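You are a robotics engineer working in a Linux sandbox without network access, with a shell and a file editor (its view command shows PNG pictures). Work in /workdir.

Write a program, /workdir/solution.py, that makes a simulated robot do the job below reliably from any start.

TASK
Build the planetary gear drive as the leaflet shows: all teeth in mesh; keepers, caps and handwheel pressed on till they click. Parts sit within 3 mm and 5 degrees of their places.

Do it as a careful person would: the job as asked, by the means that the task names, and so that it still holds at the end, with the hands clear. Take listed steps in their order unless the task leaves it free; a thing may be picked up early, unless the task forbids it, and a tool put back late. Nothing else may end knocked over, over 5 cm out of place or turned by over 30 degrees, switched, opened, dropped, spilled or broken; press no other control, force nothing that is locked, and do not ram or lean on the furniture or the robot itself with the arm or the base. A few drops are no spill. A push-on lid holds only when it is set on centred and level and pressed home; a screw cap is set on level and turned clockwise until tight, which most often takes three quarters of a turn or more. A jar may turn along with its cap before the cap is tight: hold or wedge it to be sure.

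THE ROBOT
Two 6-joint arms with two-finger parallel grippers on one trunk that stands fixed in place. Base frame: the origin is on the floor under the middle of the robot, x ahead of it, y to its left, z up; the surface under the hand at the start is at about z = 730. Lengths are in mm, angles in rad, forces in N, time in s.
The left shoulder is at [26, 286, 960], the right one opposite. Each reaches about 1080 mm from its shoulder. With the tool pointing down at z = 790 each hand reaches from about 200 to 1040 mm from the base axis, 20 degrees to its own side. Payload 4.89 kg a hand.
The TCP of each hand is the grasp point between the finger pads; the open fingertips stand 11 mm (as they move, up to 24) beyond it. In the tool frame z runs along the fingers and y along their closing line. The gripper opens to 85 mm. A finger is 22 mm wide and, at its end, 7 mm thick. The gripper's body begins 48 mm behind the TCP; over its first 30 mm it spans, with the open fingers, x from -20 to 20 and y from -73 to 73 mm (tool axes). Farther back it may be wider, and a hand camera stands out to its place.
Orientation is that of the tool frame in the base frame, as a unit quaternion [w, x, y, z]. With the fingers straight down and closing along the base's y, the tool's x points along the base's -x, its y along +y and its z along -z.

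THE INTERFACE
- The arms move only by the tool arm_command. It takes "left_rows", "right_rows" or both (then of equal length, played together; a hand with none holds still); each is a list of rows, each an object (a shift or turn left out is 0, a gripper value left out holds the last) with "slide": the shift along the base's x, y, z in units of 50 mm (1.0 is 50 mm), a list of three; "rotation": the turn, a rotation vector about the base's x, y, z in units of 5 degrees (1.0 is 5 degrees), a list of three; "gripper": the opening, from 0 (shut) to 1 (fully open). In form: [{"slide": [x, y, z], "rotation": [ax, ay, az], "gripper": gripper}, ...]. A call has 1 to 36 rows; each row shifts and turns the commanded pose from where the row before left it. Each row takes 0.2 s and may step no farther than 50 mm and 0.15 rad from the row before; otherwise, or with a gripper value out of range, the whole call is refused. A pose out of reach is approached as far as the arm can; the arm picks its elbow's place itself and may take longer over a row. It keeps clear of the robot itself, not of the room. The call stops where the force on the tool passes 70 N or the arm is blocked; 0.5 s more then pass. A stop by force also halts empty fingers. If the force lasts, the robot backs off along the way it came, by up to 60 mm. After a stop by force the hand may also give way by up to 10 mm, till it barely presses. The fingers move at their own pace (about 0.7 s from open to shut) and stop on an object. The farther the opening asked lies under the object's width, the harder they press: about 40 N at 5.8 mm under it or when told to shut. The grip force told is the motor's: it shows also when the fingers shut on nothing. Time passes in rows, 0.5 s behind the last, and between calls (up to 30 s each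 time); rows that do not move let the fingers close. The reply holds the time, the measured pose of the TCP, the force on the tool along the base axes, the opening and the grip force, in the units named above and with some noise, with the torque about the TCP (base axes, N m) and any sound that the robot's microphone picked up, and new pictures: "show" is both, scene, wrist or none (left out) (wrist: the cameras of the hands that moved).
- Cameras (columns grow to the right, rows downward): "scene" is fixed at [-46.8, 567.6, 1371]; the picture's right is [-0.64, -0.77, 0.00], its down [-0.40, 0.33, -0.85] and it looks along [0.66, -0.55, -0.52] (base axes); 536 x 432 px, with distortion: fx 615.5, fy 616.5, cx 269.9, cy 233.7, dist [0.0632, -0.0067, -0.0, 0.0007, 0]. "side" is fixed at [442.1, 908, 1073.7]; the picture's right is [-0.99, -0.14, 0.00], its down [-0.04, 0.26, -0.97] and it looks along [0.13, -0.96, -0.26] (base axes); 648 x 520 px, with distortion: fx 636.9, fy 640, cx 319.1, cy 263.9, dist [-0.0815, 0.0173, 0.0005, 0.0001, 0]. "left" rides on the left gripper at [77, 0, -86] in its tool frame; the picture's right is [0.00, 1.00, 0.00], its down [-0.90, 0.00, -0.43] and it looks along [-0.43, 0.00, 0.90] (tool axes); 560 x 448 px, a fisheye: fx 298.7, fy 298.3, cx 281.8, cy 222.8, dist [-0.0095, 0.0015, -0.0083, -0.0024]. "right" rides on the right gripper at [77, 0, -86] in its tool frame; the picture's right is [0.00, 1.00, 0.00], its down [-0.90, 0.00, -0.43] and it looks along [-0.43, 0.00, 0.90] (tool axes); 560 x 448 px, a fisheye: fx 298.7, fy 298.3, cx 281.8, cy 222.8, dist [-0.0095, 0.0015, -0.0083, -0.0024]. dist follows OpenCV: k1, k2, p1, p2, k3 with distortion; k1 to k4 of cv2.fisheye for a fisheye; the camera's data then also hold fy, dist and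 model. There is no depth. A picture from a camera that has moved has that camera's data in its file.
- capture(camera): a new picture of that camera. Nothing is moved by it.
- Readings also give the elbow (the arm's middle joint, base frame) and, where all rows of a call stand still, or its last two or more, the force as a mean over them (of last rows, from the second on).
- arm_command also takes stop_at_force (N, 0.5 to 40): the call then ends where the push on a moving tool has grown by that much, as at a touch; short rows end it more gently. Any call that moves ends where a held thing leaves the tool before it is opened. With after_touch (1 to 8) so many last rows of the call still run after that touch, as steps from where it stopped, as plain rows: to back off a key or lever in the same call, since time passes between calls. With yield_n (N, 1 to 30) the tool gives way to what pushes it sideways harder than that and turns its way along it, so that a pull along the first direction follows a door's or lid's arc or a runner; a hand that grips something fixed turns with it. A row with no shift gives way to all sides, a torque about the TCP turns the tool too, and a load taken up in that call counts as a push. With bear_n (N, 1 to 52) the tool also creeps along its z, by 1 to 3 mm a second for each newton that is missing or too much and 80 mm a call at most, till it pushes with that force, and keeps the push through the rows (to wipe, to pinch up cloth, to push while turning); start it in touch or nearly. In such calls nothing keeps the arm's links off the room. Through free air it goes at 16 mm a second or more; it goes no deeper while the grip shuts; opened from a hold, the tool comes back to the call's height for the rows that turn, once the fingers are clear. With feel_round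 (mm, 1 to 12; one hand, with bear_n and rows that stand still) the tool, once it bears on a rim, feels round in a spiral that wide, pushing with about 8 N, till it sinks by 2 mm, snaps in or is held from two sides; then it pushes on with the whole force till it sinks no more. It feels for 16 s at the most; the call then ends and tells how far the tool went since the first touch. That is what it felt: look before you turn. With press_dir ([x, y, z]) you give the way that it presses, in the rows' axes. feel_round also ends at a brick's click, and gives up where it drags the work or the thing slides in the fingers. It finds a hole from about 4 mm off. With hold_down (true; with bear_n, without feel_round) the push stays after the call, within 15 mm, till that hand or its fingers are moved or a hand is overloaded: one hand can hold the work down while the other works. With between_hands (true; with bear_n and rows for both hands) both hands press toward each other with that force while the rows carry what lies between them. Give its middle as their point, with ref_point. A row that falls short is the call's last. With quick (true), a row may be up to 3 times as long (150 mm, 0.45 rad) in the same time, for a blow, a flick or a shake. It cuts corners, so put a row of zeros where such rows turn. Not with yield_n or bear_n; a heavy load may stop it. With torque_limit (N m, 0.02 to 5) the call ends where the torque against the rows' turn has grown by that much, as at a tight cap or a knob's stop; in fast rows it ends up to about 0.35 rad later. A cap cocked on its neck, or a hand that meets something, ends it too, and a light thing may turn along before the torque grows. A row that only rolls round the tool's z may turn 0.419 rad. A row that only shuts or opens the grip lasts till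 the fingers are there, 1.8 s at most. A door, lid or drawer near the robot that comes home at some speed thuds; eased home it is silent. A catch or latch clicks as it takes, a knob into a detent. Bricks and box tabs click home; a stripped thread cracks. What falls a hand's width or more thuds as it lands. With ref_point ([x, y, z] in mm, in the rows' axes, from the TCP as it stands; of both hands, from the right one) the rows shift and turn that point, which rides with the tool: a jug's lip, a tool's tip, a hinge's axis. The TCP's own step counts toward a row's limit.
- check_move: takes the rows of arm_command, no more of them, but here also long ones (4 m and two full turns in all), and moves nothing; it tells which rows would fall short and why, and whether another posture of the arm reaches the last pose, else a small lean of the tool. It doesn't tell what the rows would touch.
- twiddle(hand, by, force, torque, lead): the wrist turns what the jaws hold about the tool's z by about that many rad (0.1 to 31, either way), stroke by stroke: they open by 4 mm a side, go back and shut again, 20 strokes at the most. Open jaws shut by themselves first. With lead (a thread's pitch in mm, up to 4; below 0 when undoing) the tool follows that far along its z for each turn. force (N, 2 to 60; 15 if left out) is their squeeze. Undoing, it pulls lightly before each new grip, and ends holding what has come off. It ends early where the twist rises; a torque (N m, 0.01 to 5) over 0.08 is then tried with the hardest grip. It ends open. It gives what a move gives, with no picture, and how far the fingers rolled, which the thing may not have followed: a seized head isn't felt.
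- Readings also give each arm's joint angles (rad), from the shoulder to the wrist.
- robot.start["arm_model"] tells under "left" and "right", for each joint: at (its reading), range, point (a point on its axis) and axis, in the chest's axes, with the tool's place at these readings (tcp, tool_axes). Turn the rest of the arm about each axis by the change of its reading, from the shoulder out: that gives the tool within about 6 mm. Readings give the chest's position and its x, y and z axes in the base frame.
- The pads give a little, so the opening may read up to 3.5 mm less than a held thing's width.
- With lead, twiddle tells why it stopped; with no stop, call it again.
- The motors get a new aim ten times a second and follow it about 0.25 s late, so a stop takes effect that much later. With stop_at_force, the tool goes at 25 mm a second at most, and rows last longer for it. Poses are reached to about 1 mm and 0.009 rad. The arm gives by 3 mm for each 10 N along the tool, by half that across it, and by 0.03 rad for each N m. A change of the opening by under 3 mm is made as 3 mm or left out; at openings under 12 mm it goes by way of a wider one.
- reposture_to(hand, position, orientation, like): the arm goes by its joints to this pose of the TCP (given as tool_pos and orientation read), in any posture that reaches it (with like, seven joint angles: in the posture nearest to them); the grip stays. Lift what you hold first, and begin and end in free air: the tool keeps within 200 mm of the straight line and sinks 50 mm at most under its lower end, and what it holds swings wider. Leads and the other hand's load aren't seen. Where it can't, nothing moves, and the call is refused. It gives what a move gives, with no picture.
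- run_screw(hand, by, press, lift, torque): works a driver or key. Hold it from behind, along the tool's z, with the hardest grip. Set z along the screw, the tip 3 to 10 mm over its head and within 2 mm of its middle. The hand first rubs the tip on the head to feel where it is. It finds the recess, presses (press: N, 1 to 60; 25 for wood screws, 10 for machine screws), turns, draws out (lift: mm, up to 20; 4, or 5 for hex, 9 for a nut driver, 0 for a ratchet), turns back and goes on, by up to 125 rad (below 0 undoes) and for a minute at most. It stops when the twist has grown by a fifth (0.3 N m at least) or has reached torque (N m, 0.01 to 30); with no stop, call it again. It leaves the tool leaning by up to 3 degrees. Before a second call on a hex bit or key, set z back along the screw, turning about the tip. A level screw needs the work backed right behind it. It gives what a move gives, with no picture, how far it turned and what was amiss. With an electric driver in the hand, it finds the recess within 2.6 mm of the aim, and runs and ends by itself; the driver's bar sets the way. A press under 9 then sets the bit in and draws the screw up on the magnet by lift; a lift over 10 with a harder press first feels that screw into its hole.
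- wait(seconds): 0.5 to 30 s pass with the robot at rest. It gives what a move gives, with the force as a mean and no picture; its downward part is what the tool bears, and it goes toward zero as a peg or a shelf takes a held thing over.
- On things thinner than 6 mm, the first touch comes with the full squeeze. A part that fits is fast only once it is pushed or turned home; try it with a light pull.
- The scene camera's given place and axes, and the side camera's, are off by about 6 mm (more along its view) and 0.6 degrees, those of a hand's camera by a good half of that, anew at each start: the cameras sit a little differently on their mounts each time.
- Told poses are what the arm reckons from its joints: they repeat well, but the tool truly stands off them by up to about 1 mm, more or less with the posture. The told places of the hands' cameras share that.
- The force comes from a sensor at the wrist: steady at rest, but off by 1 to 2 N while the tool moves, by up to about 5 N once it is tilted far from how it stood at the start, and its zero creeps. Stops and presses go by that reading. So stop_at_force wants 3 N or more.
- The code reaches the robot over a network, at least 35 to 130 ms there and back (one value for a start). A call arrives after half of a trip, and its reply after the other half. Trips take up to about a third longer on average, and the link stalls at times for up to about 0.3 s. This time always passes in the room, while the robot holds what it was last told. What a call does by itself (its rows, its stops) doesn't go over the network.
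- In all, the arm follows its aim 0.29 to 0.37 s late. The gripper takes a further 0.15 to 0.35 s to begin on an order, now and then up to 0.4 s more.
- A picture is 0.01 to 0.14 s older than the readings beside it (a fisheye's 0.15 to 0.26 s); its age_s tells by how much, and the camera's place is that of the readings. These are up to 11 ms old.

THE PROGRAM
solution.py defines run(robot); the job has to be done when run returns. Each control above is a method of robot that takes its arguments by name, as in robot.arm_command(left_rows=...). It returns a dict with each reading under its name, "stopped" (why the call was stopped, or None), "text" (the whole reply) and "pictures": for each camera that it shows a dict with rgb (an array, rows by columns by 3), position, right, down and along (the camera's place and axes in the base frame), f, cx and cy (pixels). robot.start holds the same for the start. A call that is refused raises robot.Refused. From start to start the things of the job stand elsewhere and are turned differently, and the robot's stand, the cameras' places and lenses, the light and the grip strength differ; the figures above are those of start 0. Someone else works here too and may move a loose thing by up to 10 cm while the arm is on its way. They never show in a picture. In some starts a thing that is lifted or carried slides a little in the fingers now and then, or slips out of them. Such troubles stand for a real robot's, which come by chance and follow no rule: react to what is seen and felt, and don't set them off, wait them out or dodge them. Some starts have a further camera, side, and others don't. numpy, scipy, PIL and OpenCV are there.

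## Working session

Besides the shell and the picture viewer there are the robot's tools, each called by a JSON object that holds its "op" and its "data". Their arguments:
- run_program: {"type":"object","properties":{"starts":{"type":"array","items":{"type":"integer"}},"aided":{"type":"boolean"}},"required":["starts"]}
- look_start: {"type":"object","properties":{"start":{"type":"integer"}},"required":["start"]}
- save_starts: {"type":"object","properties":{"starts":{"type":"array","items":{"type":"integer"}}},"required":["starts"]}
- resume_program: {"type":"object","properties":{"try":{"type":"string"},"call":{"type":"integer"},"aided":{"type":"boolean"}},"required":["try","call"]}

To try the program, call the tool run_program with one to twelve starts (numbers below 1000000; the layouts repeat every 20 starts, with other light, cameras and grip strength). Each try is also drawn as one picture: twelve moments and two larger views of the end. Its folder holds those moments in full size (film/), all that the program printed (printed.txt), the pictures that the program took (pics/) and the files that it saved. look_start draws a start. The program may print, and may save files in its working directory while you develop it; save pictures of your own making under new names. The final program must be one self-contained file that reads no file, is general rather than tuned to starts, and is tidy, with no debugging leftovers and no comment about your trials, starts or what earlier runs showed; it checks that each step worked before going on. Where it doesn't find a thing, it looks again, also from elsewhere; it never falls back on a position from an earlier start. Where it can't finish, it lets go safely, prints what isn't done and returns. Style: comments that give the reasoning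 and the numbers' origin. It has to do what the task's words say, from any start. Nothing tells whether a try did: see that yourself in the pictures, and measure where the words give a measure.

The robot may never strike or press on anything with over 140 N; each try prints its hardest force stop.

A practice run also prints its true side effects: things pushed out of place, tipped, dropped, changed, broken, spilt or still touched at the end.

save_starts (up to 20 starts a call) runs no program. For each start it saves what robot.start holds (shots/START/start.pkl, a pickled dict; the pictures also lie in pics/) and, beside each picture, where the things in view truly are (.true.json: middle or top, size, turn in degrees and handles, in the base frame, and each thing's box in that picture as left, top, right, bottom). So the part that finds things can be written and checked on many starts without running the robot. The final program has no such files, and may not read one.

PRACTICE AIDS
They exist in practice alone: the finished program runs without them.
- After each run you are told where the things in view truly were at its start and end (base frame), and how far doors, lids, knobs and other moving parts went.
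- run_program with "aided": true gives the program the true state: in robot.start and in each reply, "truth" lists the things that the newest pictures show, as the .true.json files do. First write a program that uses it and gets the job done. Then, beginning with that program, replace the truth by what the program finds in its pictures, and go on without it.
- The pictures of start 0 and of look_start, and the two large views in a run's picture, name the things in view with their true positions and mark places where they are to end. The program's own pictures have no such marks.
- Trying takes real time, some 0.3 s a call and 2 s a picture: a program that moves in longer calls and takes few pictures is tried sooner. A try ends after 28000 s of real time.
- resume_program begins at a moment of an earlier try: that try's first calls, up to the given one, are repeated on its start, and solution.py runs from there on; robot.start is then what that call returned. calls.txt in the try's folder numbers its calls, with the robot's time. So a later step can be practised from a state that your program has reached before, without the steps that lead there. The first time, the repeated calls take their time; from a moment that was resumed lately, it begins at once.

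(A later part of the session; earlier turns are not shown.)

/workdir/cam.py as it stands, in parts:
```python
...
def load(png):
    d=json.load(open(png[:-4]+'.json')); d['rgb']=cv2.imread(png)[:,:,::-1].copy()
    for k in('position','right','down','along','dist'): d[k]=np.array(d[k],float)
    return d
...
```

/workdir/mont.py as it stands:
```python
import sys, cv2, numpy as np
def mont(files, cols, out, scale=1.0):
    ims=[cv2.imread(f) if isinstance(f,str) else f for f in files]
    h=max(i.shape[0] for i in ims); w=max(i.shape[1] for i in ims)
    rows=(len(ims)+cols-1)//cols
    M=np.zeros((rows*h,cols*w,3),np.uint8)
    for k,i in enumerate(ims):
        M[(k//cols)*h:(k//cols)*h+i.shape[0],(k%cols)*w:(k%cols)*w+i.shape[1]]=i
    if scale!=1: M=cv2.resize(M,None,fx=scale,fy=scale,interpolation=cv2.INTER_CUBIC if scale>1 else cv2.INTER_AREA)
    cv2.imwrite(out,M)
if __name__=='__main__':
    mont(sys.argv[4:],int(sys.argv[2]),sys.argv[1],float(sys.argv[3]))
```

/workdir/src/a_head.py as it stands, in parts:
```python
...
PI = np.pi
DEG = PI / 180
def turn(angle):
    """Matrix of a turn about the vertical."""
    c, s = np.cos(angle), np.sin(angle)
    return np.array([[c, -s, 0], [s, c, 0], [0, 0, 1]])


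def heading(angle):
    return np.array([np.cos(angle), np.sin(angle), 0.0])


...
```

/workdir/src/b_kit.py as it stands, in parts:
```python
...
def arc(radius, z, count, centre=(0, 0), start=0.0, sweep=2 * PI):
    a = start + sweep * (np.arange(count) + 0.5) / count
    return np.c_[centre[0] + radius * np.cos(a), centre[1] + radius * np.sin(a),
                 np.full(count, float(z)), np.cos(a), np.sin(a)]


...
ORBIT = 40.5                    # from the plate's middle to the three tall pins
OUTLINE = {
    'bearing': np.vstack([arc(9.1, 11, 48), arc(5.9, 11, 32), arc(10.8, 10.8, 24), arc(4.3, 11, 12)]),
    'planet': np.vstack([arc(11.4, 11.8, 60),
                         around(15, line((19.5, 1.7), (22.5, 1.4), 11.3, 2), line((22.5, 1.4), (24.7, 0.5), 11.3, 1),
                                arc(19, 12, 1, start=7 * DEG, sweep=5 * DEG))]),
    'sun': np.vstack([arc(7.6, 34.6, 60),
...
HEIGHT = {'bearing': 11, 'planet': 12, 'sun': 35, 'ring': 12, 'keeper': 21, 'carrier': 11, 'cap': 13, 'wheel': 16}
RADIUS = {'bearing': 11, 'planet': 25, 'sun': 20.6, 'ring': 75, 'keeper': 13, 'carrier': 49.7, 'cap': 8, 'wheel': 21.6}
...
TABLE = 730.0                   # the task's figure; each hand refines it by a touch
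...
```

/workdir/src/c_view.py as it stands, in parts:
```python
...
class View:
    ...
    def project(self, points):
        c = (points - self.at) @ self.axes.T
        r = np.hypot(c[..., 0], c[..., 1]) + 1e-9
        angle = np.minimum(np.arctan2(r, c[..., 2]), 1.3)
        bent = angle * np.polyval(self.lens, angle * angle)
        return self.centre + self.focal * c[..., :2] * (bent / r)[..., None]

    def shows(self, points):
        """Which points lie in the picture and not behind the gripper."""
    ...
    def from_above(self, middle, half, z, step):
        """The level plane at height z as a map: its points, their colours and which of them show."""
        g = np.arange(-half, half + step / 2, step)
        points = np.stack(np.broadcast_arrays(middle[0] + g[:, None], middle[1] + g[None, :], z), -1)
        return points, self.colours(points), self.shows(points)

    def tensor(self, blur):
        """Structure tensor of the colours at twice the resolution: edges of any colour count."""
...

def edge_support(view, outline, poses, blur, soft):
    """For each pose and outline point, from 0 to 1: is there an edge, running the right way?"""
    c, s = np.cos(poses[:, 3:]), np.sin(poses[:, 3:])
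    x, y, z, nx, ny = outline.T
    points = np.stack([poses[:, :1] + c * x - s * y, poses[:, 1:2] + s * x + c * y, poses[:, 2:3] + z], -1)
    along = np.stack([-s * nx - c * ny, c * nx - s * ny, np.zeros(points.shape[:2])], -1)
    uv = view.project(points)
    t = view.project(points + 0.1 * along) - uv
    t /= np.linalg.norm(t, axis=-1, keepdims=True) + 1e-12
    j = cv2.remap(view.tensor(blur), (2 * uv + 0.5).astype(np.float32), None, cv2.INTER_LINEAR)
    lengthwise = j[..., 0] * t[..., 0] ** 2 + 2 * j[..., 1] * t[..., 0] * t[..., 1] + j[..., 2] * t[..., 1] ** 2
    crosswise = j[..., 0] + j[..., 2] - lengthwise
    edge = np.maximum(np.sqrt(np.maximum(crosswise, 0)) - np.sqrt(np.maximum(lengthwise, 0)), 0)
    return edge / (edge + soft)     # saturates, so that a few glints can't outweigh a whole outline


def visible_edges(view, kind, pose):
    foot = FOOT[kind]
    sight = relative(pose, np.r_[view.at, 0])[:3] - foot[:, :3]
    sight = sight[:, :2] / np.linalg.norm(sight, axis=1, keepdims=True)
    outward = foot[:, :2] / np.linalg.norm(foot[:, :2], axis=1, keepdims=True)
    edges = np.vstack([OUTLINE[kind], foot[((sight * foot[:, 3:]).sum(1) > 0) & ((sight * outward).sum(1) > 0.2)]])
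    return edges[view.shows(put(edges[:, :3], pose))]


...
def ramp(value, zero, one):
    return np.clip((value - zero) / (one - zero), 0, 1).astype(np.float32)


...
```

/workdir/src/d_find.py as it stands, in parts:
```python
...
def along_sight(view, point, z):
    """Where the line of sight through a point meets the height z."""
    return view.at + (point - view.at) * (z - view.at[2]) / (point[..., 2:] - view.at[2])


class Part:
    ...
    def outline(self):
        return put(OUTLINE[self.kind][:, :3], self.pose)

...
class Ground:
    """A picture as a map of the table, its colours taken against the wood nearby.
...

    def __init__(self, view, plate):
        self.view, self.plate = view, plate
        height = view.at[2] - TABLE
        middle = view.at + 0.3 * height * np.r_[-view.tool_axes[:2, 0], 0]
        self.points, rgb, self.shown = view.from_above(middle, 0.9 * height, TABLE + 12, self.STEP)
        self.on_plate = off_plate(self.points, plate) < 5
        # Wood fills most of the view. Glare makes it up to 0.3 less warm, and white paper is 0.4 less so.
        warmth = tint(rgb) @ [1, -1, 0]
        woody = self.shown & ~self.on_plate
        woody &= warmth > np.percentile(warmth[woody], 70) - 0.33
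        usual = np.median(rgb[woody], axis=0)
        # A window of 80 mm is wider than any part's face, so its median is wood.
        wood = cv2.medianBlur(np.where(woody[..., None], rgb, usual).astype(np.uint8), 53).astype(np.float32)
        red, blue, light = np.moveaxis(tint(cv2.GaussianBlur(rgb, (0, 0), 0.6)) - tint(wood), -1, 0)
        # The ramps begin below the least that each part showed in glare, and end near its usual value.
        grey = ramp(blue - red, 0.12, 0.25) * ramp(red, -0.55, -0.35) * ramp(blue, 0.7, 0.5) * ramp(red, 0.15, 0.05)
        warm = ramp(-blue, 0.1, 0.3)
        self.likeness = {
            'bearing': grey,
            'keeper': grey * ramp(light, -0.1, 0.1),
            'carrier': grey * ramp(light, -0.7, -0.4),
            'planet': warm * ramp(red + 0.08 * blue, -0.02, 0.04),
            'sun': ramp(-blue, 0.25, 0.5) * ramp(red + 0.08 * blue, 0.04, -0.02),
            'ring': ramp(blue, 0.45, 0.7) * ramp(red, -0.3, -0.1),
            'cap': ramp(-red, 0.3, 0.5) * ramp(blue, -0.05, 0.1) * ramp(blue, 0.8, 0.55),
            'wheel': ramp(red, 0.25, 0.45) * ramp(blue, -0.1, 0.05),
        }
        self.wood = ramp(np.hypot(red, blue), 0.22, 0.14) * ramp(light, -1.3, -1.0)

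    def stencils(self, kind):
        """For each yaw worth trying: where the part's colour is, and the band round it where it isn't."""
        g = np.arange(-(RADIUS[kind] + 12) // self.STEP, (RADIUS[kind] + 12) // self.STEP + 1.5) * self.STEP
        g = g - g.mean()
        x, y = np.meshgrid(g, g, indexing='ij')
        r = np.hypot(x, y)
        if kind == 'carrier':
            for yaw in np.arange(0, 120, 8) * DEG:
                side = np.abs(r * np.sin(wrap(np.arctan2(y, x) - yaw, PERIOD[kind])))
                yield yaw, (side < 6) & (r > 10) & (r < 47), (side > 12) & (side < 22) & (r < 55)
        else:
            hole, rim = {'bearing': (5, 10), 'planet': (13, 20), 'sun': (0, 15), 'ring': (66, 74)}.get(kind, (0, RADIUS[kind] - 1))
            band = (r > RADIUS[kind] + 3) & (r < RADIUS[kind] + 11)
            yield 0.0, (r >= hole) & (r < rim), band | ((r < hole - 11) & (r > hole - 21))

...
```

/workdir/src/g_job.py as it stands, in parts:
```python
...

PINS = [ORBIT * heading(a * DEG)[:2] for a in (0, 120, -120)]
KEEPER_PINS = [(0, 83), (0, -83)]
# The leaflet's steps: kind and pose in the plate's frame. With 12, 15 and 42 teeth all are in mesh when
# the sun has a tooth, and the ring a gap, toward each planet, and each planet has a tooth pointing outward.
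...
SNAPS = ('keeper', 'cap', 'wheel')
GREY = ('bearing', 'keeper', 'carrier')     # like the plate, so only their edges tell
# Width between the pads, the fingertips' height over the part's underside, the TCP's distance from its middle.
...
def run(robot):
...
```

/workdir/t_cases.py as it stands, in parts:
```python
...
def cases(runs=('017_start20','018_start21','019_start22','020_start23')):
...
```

View /workdir/v/a.png

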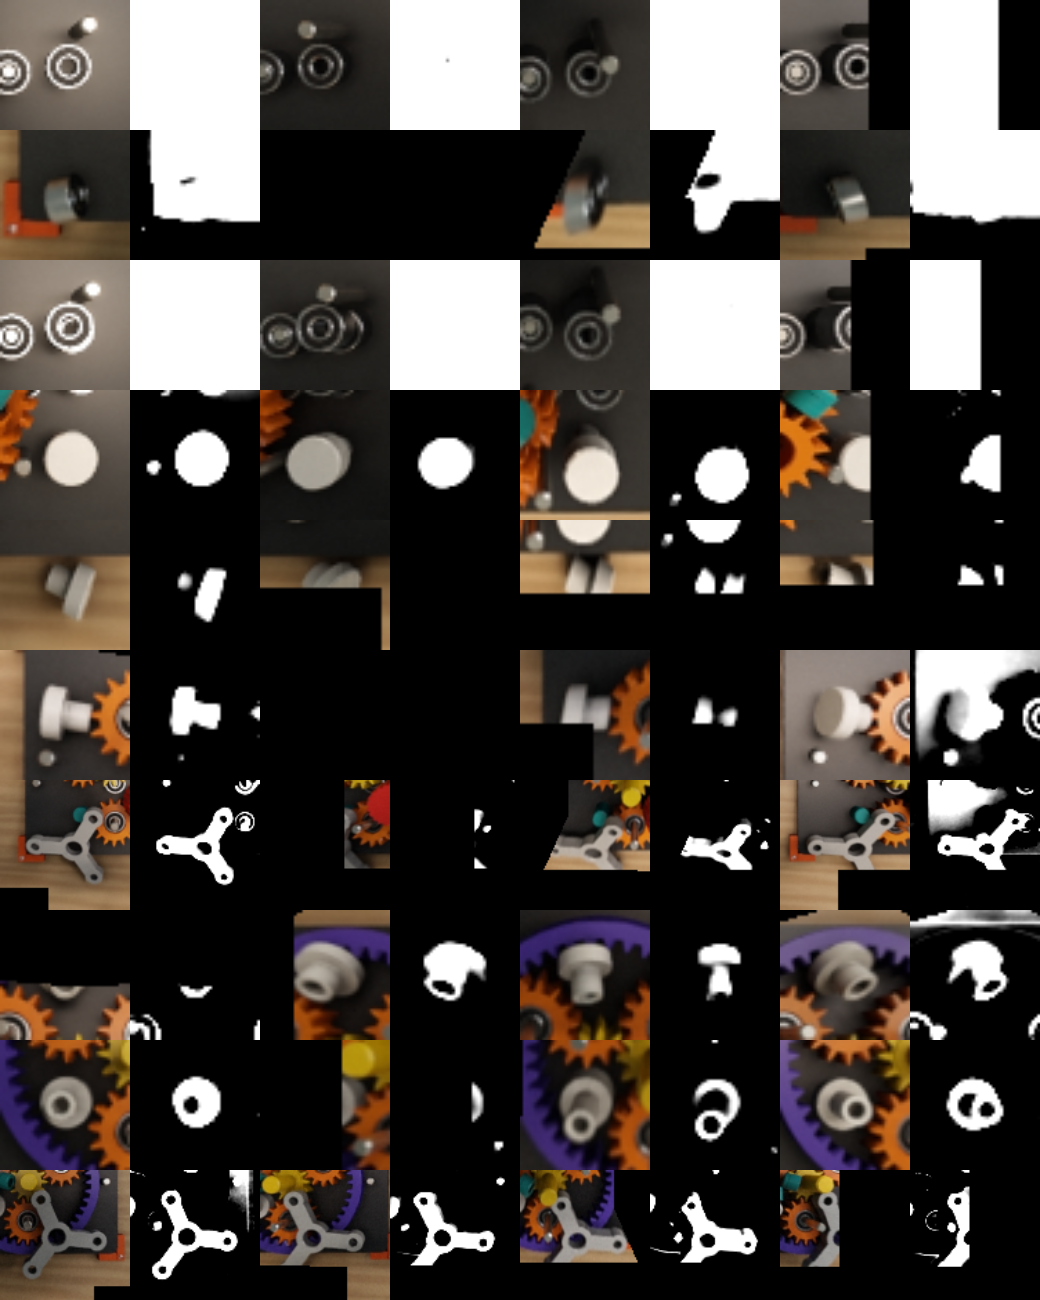

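```bash
cd /workdir && cp -r src keep/src_pre_stray && cat > src/d_stray.py <<'E'
# ---------------------------------------------------------------------------------------------
# Strays: parts that fell, and may lie in any way on the table or on the drive
# ---------------------------------------------------------------------------------------------

def drums(*layers, at=(0, 0)):
    """A solid of drums about one axis: x, y, bottom, top, bore and outer radius (of a gear, half way up its teeth)."""
    return [(*at, *layer) for layer in layers]


def rims(*circles):
    return np.vstack([arc(radius, z, 20 if radius < 9 else 36) for radius, z in circles])


PINS = [ORBIT * heading(a * DEG)[:2] for a in (0, 120, -120)]
KEEPER_PINS = [(0, 83), (0, -83)]
SOLID = {
    'bearing': drums((0, 11, 4.3, 11)),
    'planet': drums((0, 12, 11.4, 22)),
    'sun': drums((0, 12, 0, 17.5), (12, 35, 0, 7.8)),
    'ring': drums((0, 12, 63.5, 75)),
    'keeper': drums((0, 13, 4.3, 7.5), (13, 21, 0, 13.1)),
    'carrier': drums((0, 11, 8.8, 14.4)) + [drum for pin in PINS for drum in
                                            drums((0, 11, 4.4, 9.2), at=pin) + drums((0, 11, 0, 8.5), at=0.58 * pin)],
    'cap': drums((0, 10, 4.3, 8), (10, 13, 0, 8)),
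    'wheel': drums((0, 11, 7.8, 21.3), (11, 16, 0, 21.3)),
    'plate': [drum for pin in PINS for drum in drums((0, 32, 0, 4), at=pin)]
             + [drum for pin in [(0, 0)] + KEEPER_PINS for drum in drums((0, 10.5, 0, 4), at=pin)],
}
# The smooth edges at both ends. A cap's or the handwheel's bore tells which end is which.
RIMS = {
    'bearing': rims(*[(radius, z) for radius in (4.3, 5.9, 9.1, 10.9) for z in (0, 11)]),
    'planet': rims((11.4, 0), (11.4, 12)),
    'sun': rims((7.7, 35), (7.8, 12.5)),
    'ring': rims((75, 0), (75, 12)),
    'keeper': rims((4.3, 0), (7.5, 0), (13.1, 13), (13.1, 20)),
    'carrier': np.vstack([OUTLINE['carrier'][::2], OUTLINE['carrier'][1::2] * [1, 1, 0, 1, 1]]),
    'cap': rims((4.3, 0), (8, 0), (8, 12)),
    'wheel': rims((7.8, 0), (21.3, 0), (21.3, 16)),
}


def covers(kind, eye, rays, margin=0.0):
    """From 0 to 1: does each line of sight meet the solid? Eye and rays are given in the solid's frame."""
    dx, dy, dz = np.moveaxis(rays, -1, 0)
    dz = np.where(np.abs(dz) < 1e-4, 1e-4, dz)
    depth = -np.inf
    for x, y, bottom, top, bore, radius in SOLID[kind]:
        ex, ey, ez = np.moveaxis(eye - np.float32([x, y, 0]), -1, 0)
        ends = (bottom - ez) / dz, (top - ez) / dz
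        nearest = np.clip(-(ex * dx + ey * dy) / (dx * dx + dy * dy + 1e-9), np.minimum(*ends), np.maximum(*ends))
        inner, first, last = (np.sqrt((ex + t * dx) ** 2 + (ey + t * dy) ** 2) for t in (nearest, *ends))
        depth = np.maximum(depth, np.minimum(radius - inner, np.maximum(first, last) - (bore or -10)))
    return np.clip(0.5 + (depth + margin) / 2, 0, 1)


def within(kind, points):
    """Which points, in the solid's frame, lie inside it."""
    inside = False
    for x, y, bottom, top, bore, radius in SOLID[kind]:
        squared = (points[..., 0] - x) ** 2 + (points[..., 1] - y) ** 2
        inside = inside | ((points[..., 2] > bottom) & (points[..., 2] < top) & (squared >= bore ** 2) & (squared < radius ** 2))
    return inside


class Witness:
    """What one picture says about a stray near a place: where its colour shows, and where edges run."""

    def __init__(self, ground, kind, place, known):
        self.view, self.kind = ground.view, kind
        reach = RADIUS[kind] + 24
        skip = int(np.ceil(reach / 24))         # leaves some 700 lines of sight
        points, like = ground.points[::skip, ::skip], ground.unexplained(kind, known)[::skip, ::skip]
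        middle = along_sight(self.view, np.r_[place[:2], TABLE + 18], points[0, 0, 2])
        use = (np.linalg.norm(points - middle, axis=-1) < reach) & np.isfinite(like)
        self.rays = np.float32((points[use] - self.view.at) / 100)
        # Shaded and hidden faces lack the colour, so its absence counts for less than its presence.
        self.votes = (like[use] - 0.3) / 0.7 * (skip * ground.STEP) ** 2 / FACE[kind]

    def colour(self, origins, axes):
        eye = np.float32((self.view.at - origins)[:, None] @ axes)
        return covers(self.kind, eye, self.rays @ np.float32(axes)) @ self.votes

    def edges(self, origins, axes):
        rim = RIMS[self.kind]
        sight = (self.view.at - origins)[:, None] @ axes - rim[:, :3]
        sight /= np.linalg.norm(sight, axis=-1, keepdims=True)
        hidden = np.any([within(self.kind, rim[:, :3] + way * sight) for way in (2, 7)], axis=0)
        back = axes.transpose(0, 2, 1)
        points = origins[:, None] + rim[:, :3] @ back
        along = np.c_[-rim[:, 4], rim[:, 3], np.zeros(len(rim))] @ back
        return ((edges_at(self.view, points, along, 1.0, 8) - 0.25) * ~hidden).mean(1) * 2


FACE = {'bearing': 400, 'planet': 1200, 'sun': 1100, 'ring': 5500, 'keeper': 550, 'carrier': 2000, 'cap': 250, 'wheel': 1500}


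def fit_stray(kind, witnesses, place, known):
    """The origin and axes that explain all pictures best, by a random search that narrows down, and two scores."""
    rng = np.random.default_rng(0)
    half = np.array([0, 0, HEIGHT[kind] / 2])
    twins = [part.pose[:3] + half for part in known if part.kind == kind]

    def rate(middles, turns):
        axes = turns.as_matrix()
        origins = middles - axes @ half
        lowest = np.min([origins[:, 2] + z * axes[:, 2, 2] - radius * np.hypot(axes[:, 0, 2], axes[:, 1, 2])
                         for _, _, bottom, top, _, radius in SOLID[kind] for z in (bottom, top)], axis=0)
        clash = 0.05 * np.maximum(TABLE - 1 - lowest, 0) + sum(np.linalg.norm(middles - twin, axis=1) < 8 for twin in twins)
        return (np.mean([witness.colour(origins, axes) for witness in witnesses], axis=0) - clash,
                np.mean([witness.edges(origins, axes) for witness in witnesses], axis=0))

    count = 1200
    middles = np.r_[place[:2], TABLE + 20] + rng.normal(size=(count, 3)) * (np.array([4, 4, 10]) + [RADIUS[kind] / 8, RADIUS[kind] / 8, 0])
    tilts = rng.choice([0, 0, PI / 2, PI], count) + rng.normal(0, 20 * DEG, count)
    turns = Rotation.from_euler('ZYZ', np.c_[rng.uniform(-PI, PI, count), tilts, rng.uniform(-PI, PI, count)])
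    scores = sum(rate(middles, turns))
    for number, step in zip(np.geomspace(40, 3, 24).astype(int), np.geomspace(3, 0.2, 24)):
        # Each of the best poses is replaced by the best of its own 16 variants, one of them turned over.
        parents = np.repeat(np.argsort(-scores)[:number], 16)
        shake = rng.normal(size=(number, 16, 6)) * rng.uniform(0, step, (number, 16, 1))
        shake[:, :2] = 0
        shake = shake.reshape(-1, 6)
        change = shake[:, 3:] * 1.5 / min(RADIUS[kind], 40)
        change[1::16, 0] = PI
        middles, turns = middles[parents] + shake[:, :3], turns[parents] * Rotation.from_rotvec(change)
        scores = sum(rate(middles, turns))
        best = 16 * np.arange(number) + scores.reshape(number, 16).argmax(1)
        middles, turns, scores = middles[best], turns[best], scores[best]
    k = [scores.argmax()]
    colour, edges = rate(middles[k], turns[k])
    return middles[k][0], turns[k].as_matrix()[0], float(colour[0]), float(edges[0])


E
python3 - <<'E'
import re
p='/workdir/src/c_view.py'; s=open(p).read()
old=s[s.index("def edge_support("):s.index("def visible_edges(")]
new='''def edges_at(view, points, along, blur, soft):
    """For each point, from 0 to 1: is there an edge, running along the given way?"""
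    uv = view.project(points)
    t = view.project(points + 0.1 * along) - uv
    t /= np.linalg.norm(t, axis=-1, keepdims=True) + 1e-12
    j = cv2.remap(view.tensor(blur), (2 * uv + 0.5).astype(np.float32), None, cv2.INTER_LINEAR)
    lengthwise = j[..., 0] * t[..., 0] ** 2 + 2 * j[..., 1] * t[..., 0] * t[..., 1] + j[..., 2] * t[..., 1] ** 2
    crosswise = j[..., 0] + j[..., 2] - lengthwise
    edge = np.maximum(np.sqrt(np.maximum(crosswise, 0)) - np.sqrt(np.maximum(lengthwise, 0)), 0)
    return edge / (edge + soft)     # saturates, so that a few glints can't outweigh a whole outline


def edge_support(view, outline, poses, blur, soft):
    """The same for each point of an outline, in each of several poses."""
    c, s = np.cos(poses[:, 3:]), np.sin(poses[:, 3:])
    x, y, z, nx, ny = outline.T
    points = np.stack([poses[:, :1] + c * x - s * y, poses[:, 1:2] + s * x + c * y, poses[:, 2:3] + z], -1)
    along = np.stack([-s * nx - c * ny, c * nx - s * ny, np.zeros(points.shape[:2])], -1)
    return edges_at(view, points, along, blur, soft)


'''
open(p,'w').write(s.replace(old,new))
p='/workdir/src/g_job.py'; s=open(p).read()
s=s.replace("""PINS = [ORBIT * heading(a * DEG)[:2] for a in (0, 120, -120)]
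KEEPER_PINS = [(0, 83), (0, -83)]
""","")
open(p,'w').write(s)
p='/workdir/src/d_find.py'; s=open(p).read()
s=s.replace("""        warm = ramp(-blue, 0.1, 0.3)
        self.likeness = {
            'bearing': grey,
""","""        warm = ramp(-blue, 0.1, 0.3)
        # The plate is grey too, but plain: on it a bearing shows by the contrast of its rings.
        contrast = cv2.morphologyEx(light, cv2.MORPH_TOPHAT, np.ones((9, 9)))
        busy = ramp(cv2.morphologyEx(contrast * grey, cv2.MORPH_CLOSE, np.ones((7, 7))), 0.1, 0.3)
        self.likeness = {
            'bearing': grey * np.where(self.on_plate, busy, 1),
""")
s=s.replace("""    def stencils(self, kind):""","""    def unexplained(self, kind, known):
        \"\"\"The map of a kind's colour; not a number where it is hidden, or a known thing could account for it.\"\"\"
        like = np.where(self.shown, self.likeness[kind], np.nan)
        for part in known + [Part('plate', self.plate)]:
            if part.kind == kind or (part.kind in GREY and kind in GREY):
                axes = turn(part.pose[3])
                eye = (self.view.at - part.pose[:3]) @ axes
                like[covers(part.kind, eye, (self.points - self.view.at) @ axes, 2.5) > 0.5] = np.nan
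        return like

    def stencils(self, kind):""")
s=s.replace("""    def __init__(self, view, plate):
        self.view, self.plate = view, plate
        height = view.at[2] - TABLE
""","""    def __init__(self, view, plate, span=0.9):
        self.view, self.plate = view, plate
        height = view.at[2] - TABLE
""").replace("view.from_above(middle, 0.9 * height,","view.from_above(middle, span * height,")
open(p,'w').write(s)
p='/workdir/src/g_job.py'; s=open(p).read()
s=s.replace("GREY = ('bearing', 'keeper', 'carrier')  ","GREY = ('bearing', 'keeper', 'carrier', 'plate')  ")
open(p,'w').write(s)
E
cat > t_fit.py <<'E'
from t_cases import *
def draw(v,kind,mid,axes,half=None):
    half=half or int(RADIUS[kind]*1.6+20); k=130/(2*half)
    uv=v.project(mid); M=np.array([[k,0,(half-uv[0])*k],[0,k,(half-uv[1])*k]])
    im=cv2.warpAffine(v.rgb,M,(130,130),flags=cv2.INTER_CUBIC); im=(255*(im/255.)**0.7).astype(np.uint8)[:,:,::-1].copy()
    P=(RIMS[kind][:,:3]-[0,0,HEIGHT[kind]/2])@axes.T+mid
    for q,z in zip(v.project(P),RIMS[kind][:,2]):
        x,y=np.round(M@np.r_[q,1]).astype(int)
        if 0<=x<130 and 0<=y<130: im[y,x]=(0,0,255) if z<1 else (0,255,0)
    return im
if __name__=='__main__':
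    ims=[]; rng=np.random.default_rng(1)
    for c in cases():
        t=c['truth']; kind=c['kind']; place=np.array(t['centre'])+np.r_[rng.normal(0,4,2),0]
        if len(sys.argv)>1 and kind not in sys.argv[1:]: continue
        t0=time.time()
        W=[Witness(Ground(v,c['plate'],1.2),kind,place,c['built']) for v in c['views'] if v.shows(place[None])[0]]
        mid,axes,col,ed=fit_stray(kind,W,place,c['built'])
        print(c['run'][:3],'%-8s'%kind,len(W),'err',(mid-t['centre']).round(1),'tilt %3.0f true %3d'%(np.degrees(np.arccos(axes[2,2])),t['tilt']),'col %.2f edge %.2f'%(col,ed),'%.1fs'%(time.time()-t0))
        ims+=[draw(v,kind,mid,axes) for v in c['views']]
    mont(ims,8,'v/a.png')
E
python3 t_fit.py
```

```text
017 bearing  4 err [ 0.1  0.4 -0. ] tilt   2 true   0 col 1.03 edge 0.49 4.0s
017 bearing  4 err [0.7 0.7 0.2] tilt  89 true  90 col 0.64 edge 0.08 3.9s
017 bearing  4 err [ 0.5  0.9 -0.1] tilt   3 true   0 col 1.17 edge 0.48 3.6s
017 planet   4 err [0.7 0.1 0.3] tilt  18 true  18 col 1.31 edge 0.51 1.9s
017 planet   4 err [-0.1  0.8 -0.8] tilt  15 true  17 col 1.35 edge 0.51 1.7s
017 planet   4 err [ 0.5 -0.  -0.3] tilt   1 true   0 col 1.14 edge 0.42 1.7s
017 cap      4 err [0.5 0.5 0. ] tilt 178 true 180 col 1.10 edge 0.58 2.2s
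017 cap      4 err [1.  0.6 1.2] tilt   2 true   0 col 1.19 edge 0.25 2.1s
017 cap      4 err [1.6 0.2 0.6] tilt 113 true  69 col 1.41 edge 0.29 2.1s
017 keeper   4 err [-0.4  1.1  0.6] tilt   2 true   0 col 0.92 edge 0.46 3.1s
017 keeper   2 err [ 0.3  0.6 -0.2] tilt  66 true  65 col 0.34 edge 0.37 1.5s
018 sun      4 err [ 1.1  0.7 -0.4] tilt   4 true   2 col 0.75 edge 0.44 2.8s
018 keeper   4 err [-1.5  0.5 -0.1] tilt  73 true  71 col 0.45 edge 0.42 3.0s
018 cap      4 err [0.4 0.4 1.1] tilt   6 true   0 col 1.18 edge 0.27 2.1s
018 cap      4 err [-1.1 -0.4  2.1] tilt   9 true   0 col 1.32 edge 0.31 2.2s
018 wheel    4 err [-0.5 -0.1 -0.8] tilt  24 true  26 col 1.08 edge 0.29 3.4s
018 carrier  4 err [ 0.7 10.1  0.3] tilt  16 true  17 col 0.72 edge 0.37 7.1s
018 ring     2 err [ 0.9  1.  -1.1] tilt  14 true  14 col 1.27 edge 0.48 1.3s
019 keeper   3 err [-0.9 -0.4  0.2] tilt 134 true 134 col 0.67 edge 0.47 2.7s
019 keeper   4 err [-1.  -0.5  0.7] tilt 179 true 180 col 0.45 edge 0.68 3.3s
019 cap      4 err [-0.  -0.1  0.9] tilt 127 true 120 col 1.02 edge 0.20 2.2s
019 cap      4 err [-0.8  0.1  0.1] tilt   6 true 101 col 1.33 edge 0.13 2.1s
019 cap      4 err [-0.3  0.5  1.3] tilt  93 true  90 col 0.92 edge 0.07 2.2s
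019 carrier  4 err [-0.6 -9.8  1.3] tilt 177 true   4 col 0.92 edge 0.45 6.7s
019 wheel    4 err [-0.8 -0.9 -0.2] tilt  15 true  16 col 1.47 edge 0.19 3.5s
020 cap      4 err [-0.2  0.9  1.3] tilt  95 true  90 col 1.32 edge 0.17 1.5s
020 cap      4 err [0.6 0.4 0.6] tilt 178 true 180 col 1.18 edge 0.70 1.4s
020 wheel    4 err [-0.7  0.8 -0.2] tilt  31 true  32 col 1.30 edge 0.19 2.5s
```

```bash
cd /workdir && sed -i 's/k=130\/(2\*half)/k=S\/(2*half)/; s/(130,130),flags/(S,S),flags/; s/0<=x<130 and 0<=y<130/0<=x<S and 0<=y<S/; s/^def draw/S=150\ndef draw/; s/RADIUS\[kind\]\*1.6+20/RADIUS[kind]*1.6+12/' t_fit.py && python3 t_fit.py cap >/dev/null
```

```text
(no output)
```

View /workdir/v/a.png

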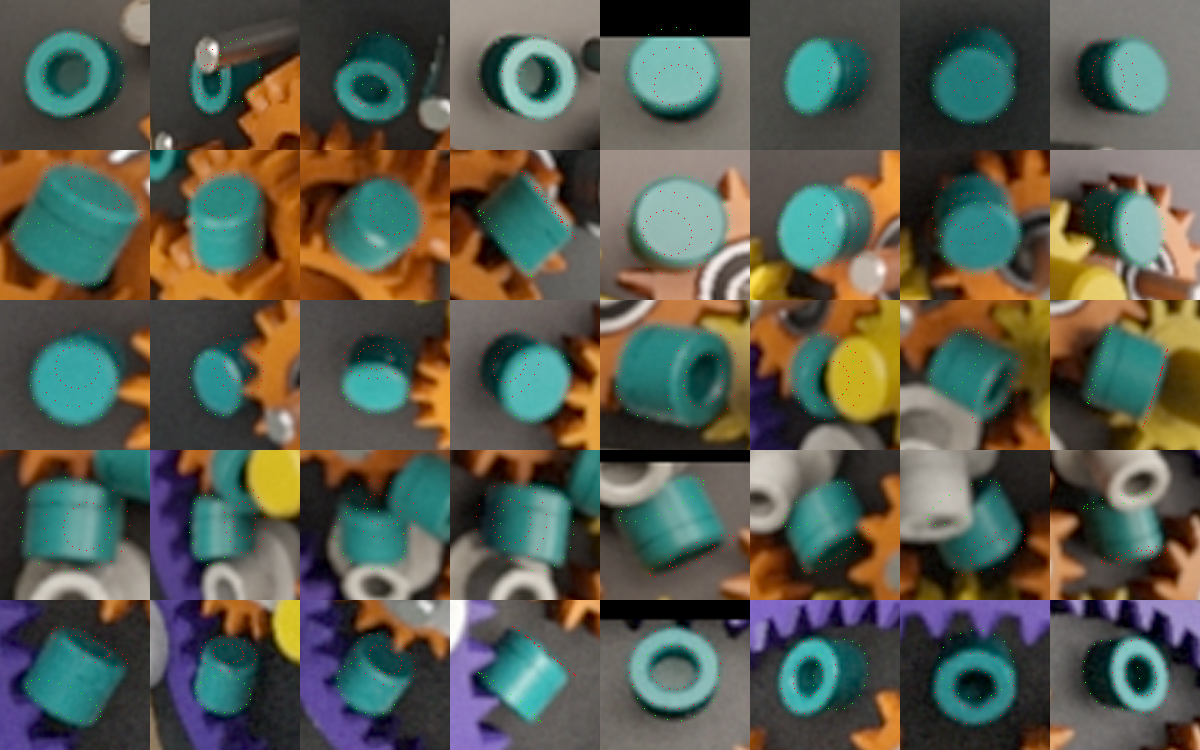

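```bash
cd /workdir && python3 - <<'E'
p='/workdir/src/d_stray.py'; s=open(p).read()
old=s[s.index("    def edges(self"):s.index("FACE = {")]
new='''    def edges(self, origins, axes):
        eye = (self.view.at - origins)[:, None] @ axes
        rim, side = RIMS[self.kind], SIDES[self.kind]
        across = np.cross([0, 0, 1], eye)
        across /= np.linalg.norm(across, axis=-1, keepdims=True)
        points = np.concatenate([rim[:, :3] + 0 * eye, side[:, :1] * across + side[:, 1:] * [0, 0, 1]], axis=1)
        along = np.vstack([np.c_[-rim[:, 4], rim[:, 3], 0 * rim[:, 3]], np.tile([0, 0, 1], (len(side), 1))])
        sight = eye / np.linalg.norm(eye, axis=-1, keepdims=True)
        hidden = np.any([within(self.kind, points + way * sight) for way in (2, 7)], axis=0)
        length = np.sqrt(np.maximum(1 - (sight * along).sum(-1) ** 2, 0))       # as it appears
        back = axes.transpose(0, 2, 1)
        support = edges_at(self.view, origins[:, None] + points @ back, along @ back, 1.0, 8)
        return 2 * ((support - 0.25) * length * ~hidden).mean(1)


'''
s=s.replace(old,new)
s=s.replace("""    'cap': rims((4.3, 0), (8, 0), (8, 12)),""","""    'cap': rims((4.3, 0), (8.1, 0), (8.1, 9), (7.8, 12.3)),""")
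s=s.replace("""def covers(kind""","""# Where a drum's side shows against the background: points 2.5 mm apart, as signed radius and height.
SIDES = {kind: np.array([(sign * (radius + 0.1), z) for x, y, bottom, top, _, radius in SOLID[kind] if x == y == 0
                         for z in np.arange(bottom + 1.25, top, 2.5) for sign in (1, -1)]) for kind in RIMS}


def covers(kind""")
s=s.replace("return covers(self.kind, eye, self.rays @ np.float32(axes)) @ self.votes","return np.tanh(covers(self.kind, eye, self.rays @ np.float32(axes)) @ self.votes)")
open(p,'w').write(s)
E
python3 t_fit.py
```

```text
017 bearing  4 err [ 0.   0.5 -0.2] tilt   1 true   0 col 0.76 edge 0.46 3.4s
017 bearing  4 err [0.4 1.6 0.6] tilt  84 true  90 col 0.54 edge 0.10 4.8s
017 bearing  4 err [ 0.3  1.1 -0.2] tilt   3 true   0 col 0.81 edge 0.45 5.6s
017 planet   4 err [0.6 0.1 0.3] tilt  18 true  18 col 0.86 edge 0.39 2.8s
017 planet   4 err [-0.1  0.8 -1.2] tilt  18 true  17 col 0.86 edge 0.38 2.8s
017 planet   4 err [ 0.5 -0.1 -0.4] tilt   1 true   0 col 0.78 edge 0.31 2.7s
017 cap      4 err [ 0.5  0.6 -0.2] tilt 178 true 180 col 0.78 edge 0.40 3.5s
017 cap      4 err [0.9 0.5 1.4] tilt   3 true   0 col 0.81 edge 0.24 3.3s
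017 cap      4 err [1.5 0.  0.6] tilt 112 true  69 col 0.88 edge 0.23 3.4s
017 keeper   4 err [-0.1  1.   0.4] tilt   3 true   0 col 0.72 edge 0.40 4.4s
017 keeper   2 err [ 0.4  0.7 -0.4] tilt  65 true  65 col 0.33 edge 0.28 1.8s
018 sun      4 err [ 1.1  0.8 -0.3] tilt   4 true   2 col 0.55 edge 0.25 3.0s
018 keeper   4 err [-1.   0.7 -0.2] tilt  73 true  71 col 0.36 edge 0.36 3.0s
018 cap      4 err [0.2 0.6 1.2] tilt   7 true   0 col 0.81 edge 0.24 2.1s
018 cap      4 err [-0.9 -0.3  2.1] tilt   8 true   0 col 0.86 edge 0.29 2.1s
018 wheel    4 err [-0.2 -0.3 -0.8] tilt  23 true  26 col 0.79 edge 0.25 3.4s
018 carrier  4 err [ 0.4 10.1  0.5] tilt  16 true  17 col 0.60 edge 0.29 8.7s
018 ring     2 err [0.5 0.6 0.2] tilt  15 true  14 col 0.84 edge 0.34 1.9s
019 keeper   3 err [-0.8 -0.5  0.1] tilt 134 true 134 col 0.56 edge 0.39 2.9s
019 keeper   4 err [-0.9 -0.6  0.6] tilt 178 true 180 col 0.39 edge 0.59 4.3s
019 cap      4 err [-0.1 -0.2  0.9] tilt 127 true 120 col 0.72 edge 0.15 3.3s
019 cap      4 err [-0.8 -0.3 -0.1] tilt   5 true 101 col 0.86 edge 0.13 2.7s
019 cap      4 err [-0.2  0.1  1.2] tilt  91 true  90 col 0.71 edge 0.04 2.7s
019 carrier  4 err [-0.7 -9.8  1.1] tilt   4 true   4 col 0.72 edge 0.40 8.6s
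019 wheel    4 err [-1.2 -0.8 -0.2] tilt  15 true  16 col 0.90 edge 0.17 4.9s
020 cap      4 err [-0.2  0.8  1.4] tilt  95 true  90 col 0.85 edge 0.14 3.3s
020 cap      4 err [0.6 0.3 0.3] tilt 178 true 180 col 0.81 edge 0.50 3.4s
020 wheel    4 err [-0.4  1.  -0.6] tilt  32 true  32 col 0.85 edge 0.21 5.4s
```

```bash
cd /workdir && cat > t_cap.py <<'E'
from t_fit import *
from scipy.optimize import minimize
import dev
ims=[]
for c in cases():
    t=c['truth']; kind=c['kind']
    if kind!='cap' or t['tilt'] in (0,180): continue
    place=np.array(t['centre']); W=[Witness(Ground(v,c['plate'],1.2),kind,place,c['built']) for v in c['views'] if v.shows(place[None])[0]]
    half=np.array([0,0,6.5]); res=[]
    rng=np.random.default_rng(0)
    for tilt in (t['tilt'],180-t['tilt'],0):
        best=[]
        for az in np.arange(0,360,15):
            n=150; R=Rotation.from_euler('ZY',np.c_[az+rng.normal(0,5,n),tilt+rng.normal(0,3,n)],degrees=True).as_matrix(); m=place+rng.normal(0,0.8,(n,3))
            o=m-R@half; col=np.mean([w.colour(o,R) for w in W],0); ed=np.mean([w.edges(o,R) for w in W],0); k=(col+ed).argmax()
            best.append((col[k]+ed[k],col[k],ed[k],az,m[k],R[k]))
        best.sort(key=lambda b:-b[0]); b=best[0]
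        print(c['run'],'tilt',tilt,[(round(b[1],2),round(b[2],2),int(b[3])) for b in best[:3]],b[4]-place)
        if tilt==t['tilt']: ims+=[draw(v,kind,b[4],b[5]) for v in c['views']]
mont(ims,4,'v/a.png',1.6)
E
python3 t_cap.py
```

```text
017_start20 tilt 69 [(np.float32(0.87), np.float64(0.16), 150), (np.float32(0.87), np.float64(0.15), 135), (np.float32(0.87), np.float64(0.13), 165)] [0.87 0.29 0.04]
017_start20 tilt 111 [(np.float32(0.88), np.float64(0.19), 330), (np.float32(0.87), np.float64(0.17), 315), (np.float32(0.87), np.float64(0.14), 345)] [1.15 0.28 0.9 ]
017_start20 tilt 0 [(np.float32(0.86), np.float64(0.07), 165), (np.float32(0.85), np.float64(0.07), 30), (np.float32(0.86), np.float64(0.07), 345)] [1.45 0.76 0.39]
019_start22 tilt 120 [(np.float32(0.72), np.float64(0.12), 255), (np.float32(0.72), np.float64(0.1), 240), (np.float32(0.71), np.float64(0.1), 270)] [-0.06 -0.42  0.78]
019_start22 tilt 60 [(np.float32(0.7), np.float64(0.11), 75), (np.float32(0.72), np.float64(0.08), 90), (np.float32(0.71), np.float64(0.09), 60)] [-0.52  0.19  1.42]
019_start22 tilt 0 [(np.float32(0.69), np.float64(0.06), 270), (np.float32(0.68), np.float64(0.07), 90), (np.float32(0.69), np.float64(0.06), 255)] [-0.17 -0.44 -0.78]
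019_start22 tilt 101 [(np.float32(0.84), np.float64(0.11), 180), (np.float32(0.85), np.float64(0.08), 270), (np.float32(0.85), np.float64(0.07), 165)] [-0.62 -0.21  0.67]
019_start22 tilt 79 [(np.float32(0.83), np.float64(0.11), 270), (np.float32(0.86), np.float64(0.06), 90), (np.float32(0.82), np.float64(0.09), 285)] [ 0.11 -0.9  -0.22]
019_start22 tilt 0 [(np.float32(0.86), np.float64(0.12), 15), (np.float32(0.86), np.float64(0.12), 195), (np.float32(0.85), np.float64(0.12), 30)] [-0.87  0.01  0.59]
019_start22 tilt 90 [(np.float32(0.7), np.float64(0.05), 210), (np.float32(0.7), np.float64(0.05), 195), (np.float32(0.71), np.float64(0.0), 15)] [-0.47  0.19  0.41]
019_start22 tilt 90 [(np.float32(0.71), np.float64(0.04), 210), (np.float32(0.69), np.float64(0.05), 195), (np.float32(0.69), np.float64(0.04), 225)] [-0.74  0.01  1.41]
019_start22 tilt 0 [(np.float32(0.69), np.float64(0.02), 45), (np.float32(0.69), np.float64(0.02), 15), (np.float32(0.7), np.float64(0.01), 270)] [-0.6   0.42  0.4 ]
020_start23 tilt 90 [(np.float32(0.84), np.float64(0.1), 135), (np.float32(0.84), np.float64(0.1), 150), (np.float32(0.84), np.float64(0.09), 330)] [-0.13  0.7  -0.05]
020_start23 tilt 90 [(np.float32(0.84), np.float64(0.1), 150), (np.float32(0.85), np.float64(0.09), 330), (np.float32(0.84), np.float64(0.1), 315)] [-0.4  0.7  0. ]
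020_start23 tilt 0 [(np.float32(0.84), np.float64(0.09), 45), (np.float32(0.84), np.float64(0.09), 225), (np.float32(0.84), np.float64(0.09), 210)] [-0.21  0.6   0.77]
```

View /workdir/v/a.png

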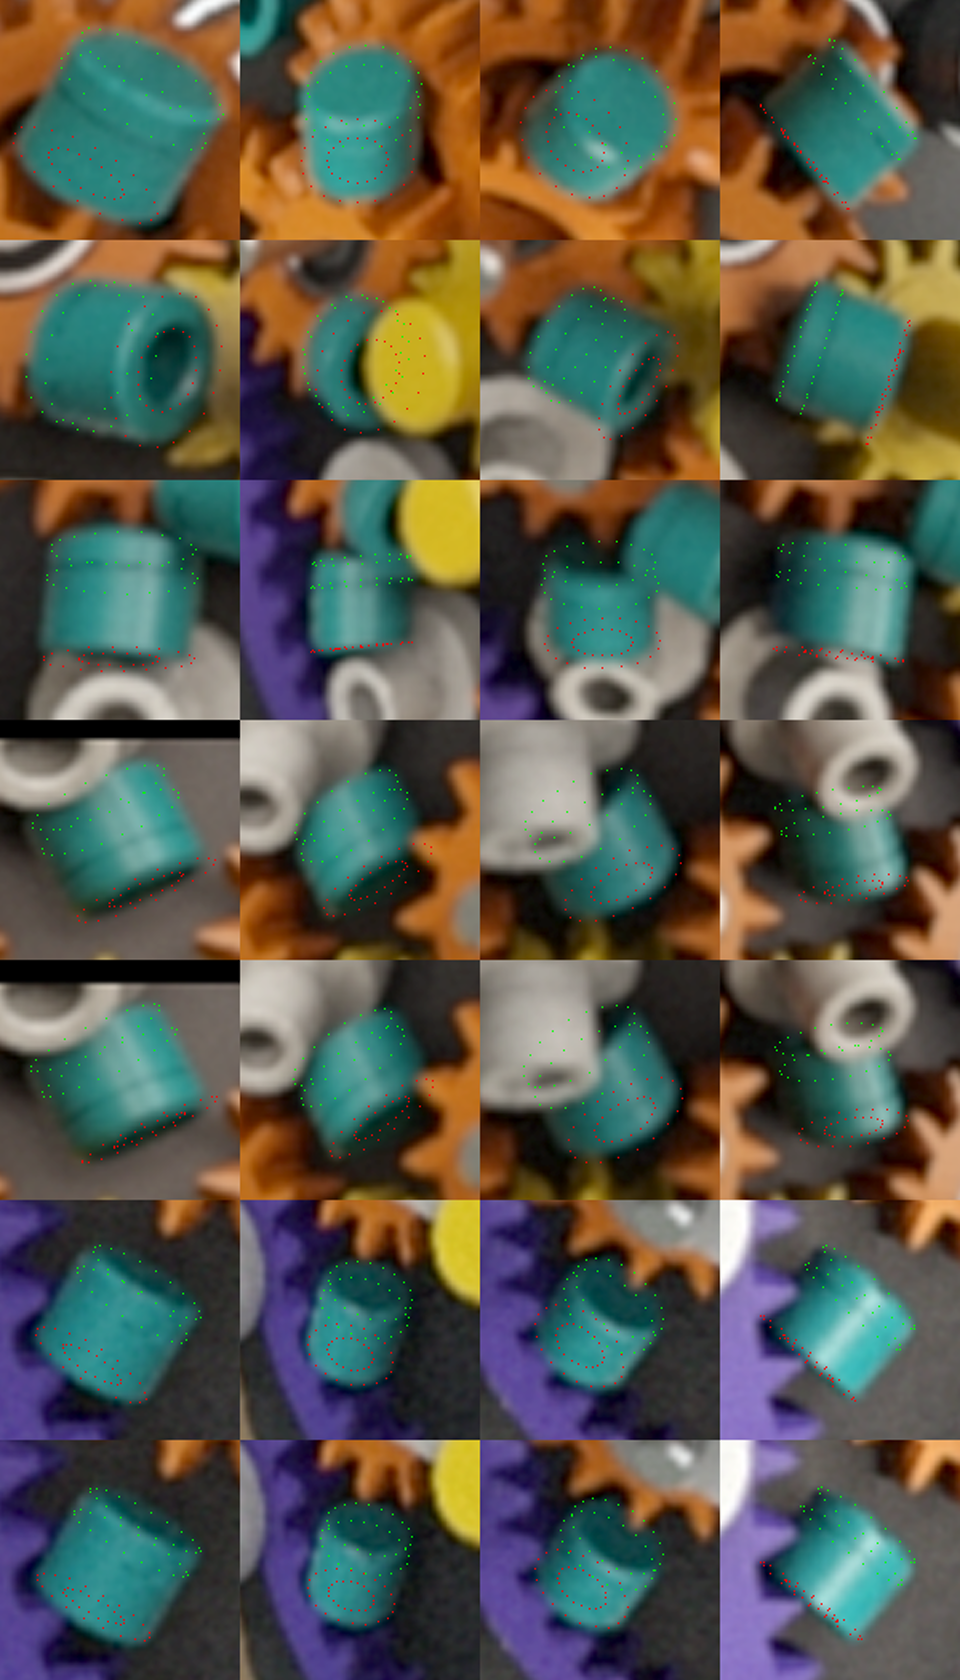

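```bash
cd /workdir && cat > t_cap2.py <<'E'
from t_fit import *
import dev
C=[]
AZ={69:150,120:255,101:180}
for c in cases():
    t=c['truth']
    if c['kind']!='cap': continue
    az=AZ.get(t['tilt'],0) if t['tilt']!=90 else (30 if c['run'][:3]=='019' else 142)
    C.append((c,np.array(t['centre']),az,t['tilt']))
def support(c,m,R,circle):
    out=[]
    for v in c['views']:
        if not v.shows(m[None])[0]: continue
        a=arc(*circle,36); P=a[:,:3]; o=m-R@[0,0,6.5]; eye=(v.at-o)@R; s=eye/np.linalg.norm(eye)
        facing=(a[:,3:]@s[:2]>0.0)&(circle[0]>6); end=(s[2]>0.15 and circle[1]>11.5) or (s[2]<-0.15 and circle[1]<1.5)
        vis=facing|end
        if vis.any(): out.append(edges_at(v,(o+P@R.T)[None],(np.c_[-a[:,4],a[:,3],0*a[:,3]]@R.T)[None],0.7,8)[0][vis])
    return np.concatenate(out) if out else np.zeros(0)
rng=np.random.default_rng(0)
model=[(7.4,0.4),(7.4,12.6),(7.8,9.5),(4.1,0)]
poses=[(m,Rotation.from_euler('ZY',[az,tilt],degrees=True)) for c,m,az,tilt in C]
for it in range(3):
    for i,(c,_,_,_) in enumerate(C):
        f=lambda m,R:np.concatenate([support(c,m,R.as_matrix(),k) for k in model]).mean()
        m,R=poses[i]; b=f(m,R)
        for k in range(150):
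            s=rng.uniform(0.05,0.6); m2=m+rng.normal(0,s,3); R2=R*Rotation.from_rotvec(rng.normal(0,s/8,3)); x=f(m2,R2)
            if x>b: m,R,b=m2,R2,x
        poses[i]=(m,R)
    for j in range(4):
        g=[(model[j][0]+a,model[j][1]+b) for a in np.arange(-.6,.61,.2) for b in np.arange(-.6,.61,.2)]
        sc=[np.concatenate([support(C[i][0],m,R.as_matrix(),k) for i,(m,R) in enumerate(poses)]).mean() for k in g]
        model[j]=g[int(np.argmax(sc))]; print(it,np.round(model[j],1),round(max(sc),2),end=' | ')
    print()
for (c,m0,az,tilt),(m,R) in zip(C,poses): print(m-m0,tilt,round(np.degrees(np.arccos(R.as_matrix()[2,2]))))
E
python3 t_cap2.py
```

```text
0 [7.8 0.2] 0.53 | 0 [ 7.4 12.6] 0.52 | 0 [ 7.6 10.1] 0.34 | 0 [4.3 0.2] 0.57 | 
1 [7.8 0.2] 0.53 | 1 [ 7.4 12.4] 0.53 | 1 [ 7.6 10.7] 0.37 | 1 [4.3 0.2] 0.58 | 
2 [7.8 0. ] 0.52 | 2 [ 7.4 12.2] 0.54 | 2 [ 7.4 11.3] 0.46 | 2 [4.3 0.2] 0.55 | 
[ 0.42  0.55 -0.32] 180 177
[1.22 0.52 0.55] 0 4
[0.8  0.57 0.64] 69 63
[0.59 0.41 0.85] 0 4
[-0.53 -0.35  1.23] 0 8
[-0.43 -0.82  0.3 ] 120 121
[-0.42  0.23  0.19] 101 106
[-0.7   0.56  1.18] 90 108
[-0.33  0.48 -0.11] 90 92
[ 0.71  0.32 -0.18] 180 178
```

```bash
cd /workdir && python3 - <<'E'
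from dev import *
import gzip
ims=[]
for s in (18,19,20,21,22,23,24,26):
    hs,b,built,n=pickle.load(gzip.open(f'runs/014_start{s}/state0.gz'))
    w,l=b['wood'].astype(float),b['looks'].astype(float)
    im=np.zeros((401,401,3),np.uint8); im[(w>0.6*l)&(l>0)]=(90,140,190); im[l==0]=(60,60,60); im[b['near_big']]=(0,0,160)
    for k,p,q in b['loose']: cv2.circle(im,(int(p[1]/4+200),int((p[0]-600)/4+200)),int(RADIUS[k]/4),(0,255,0),1)
    ims.append(im[80:330,20:380]); print(len(b['loose']),end=' ')
mont(ims,3,'v/a.png')
E
```

```text
16 16 16 16 16 16 16 19 
```

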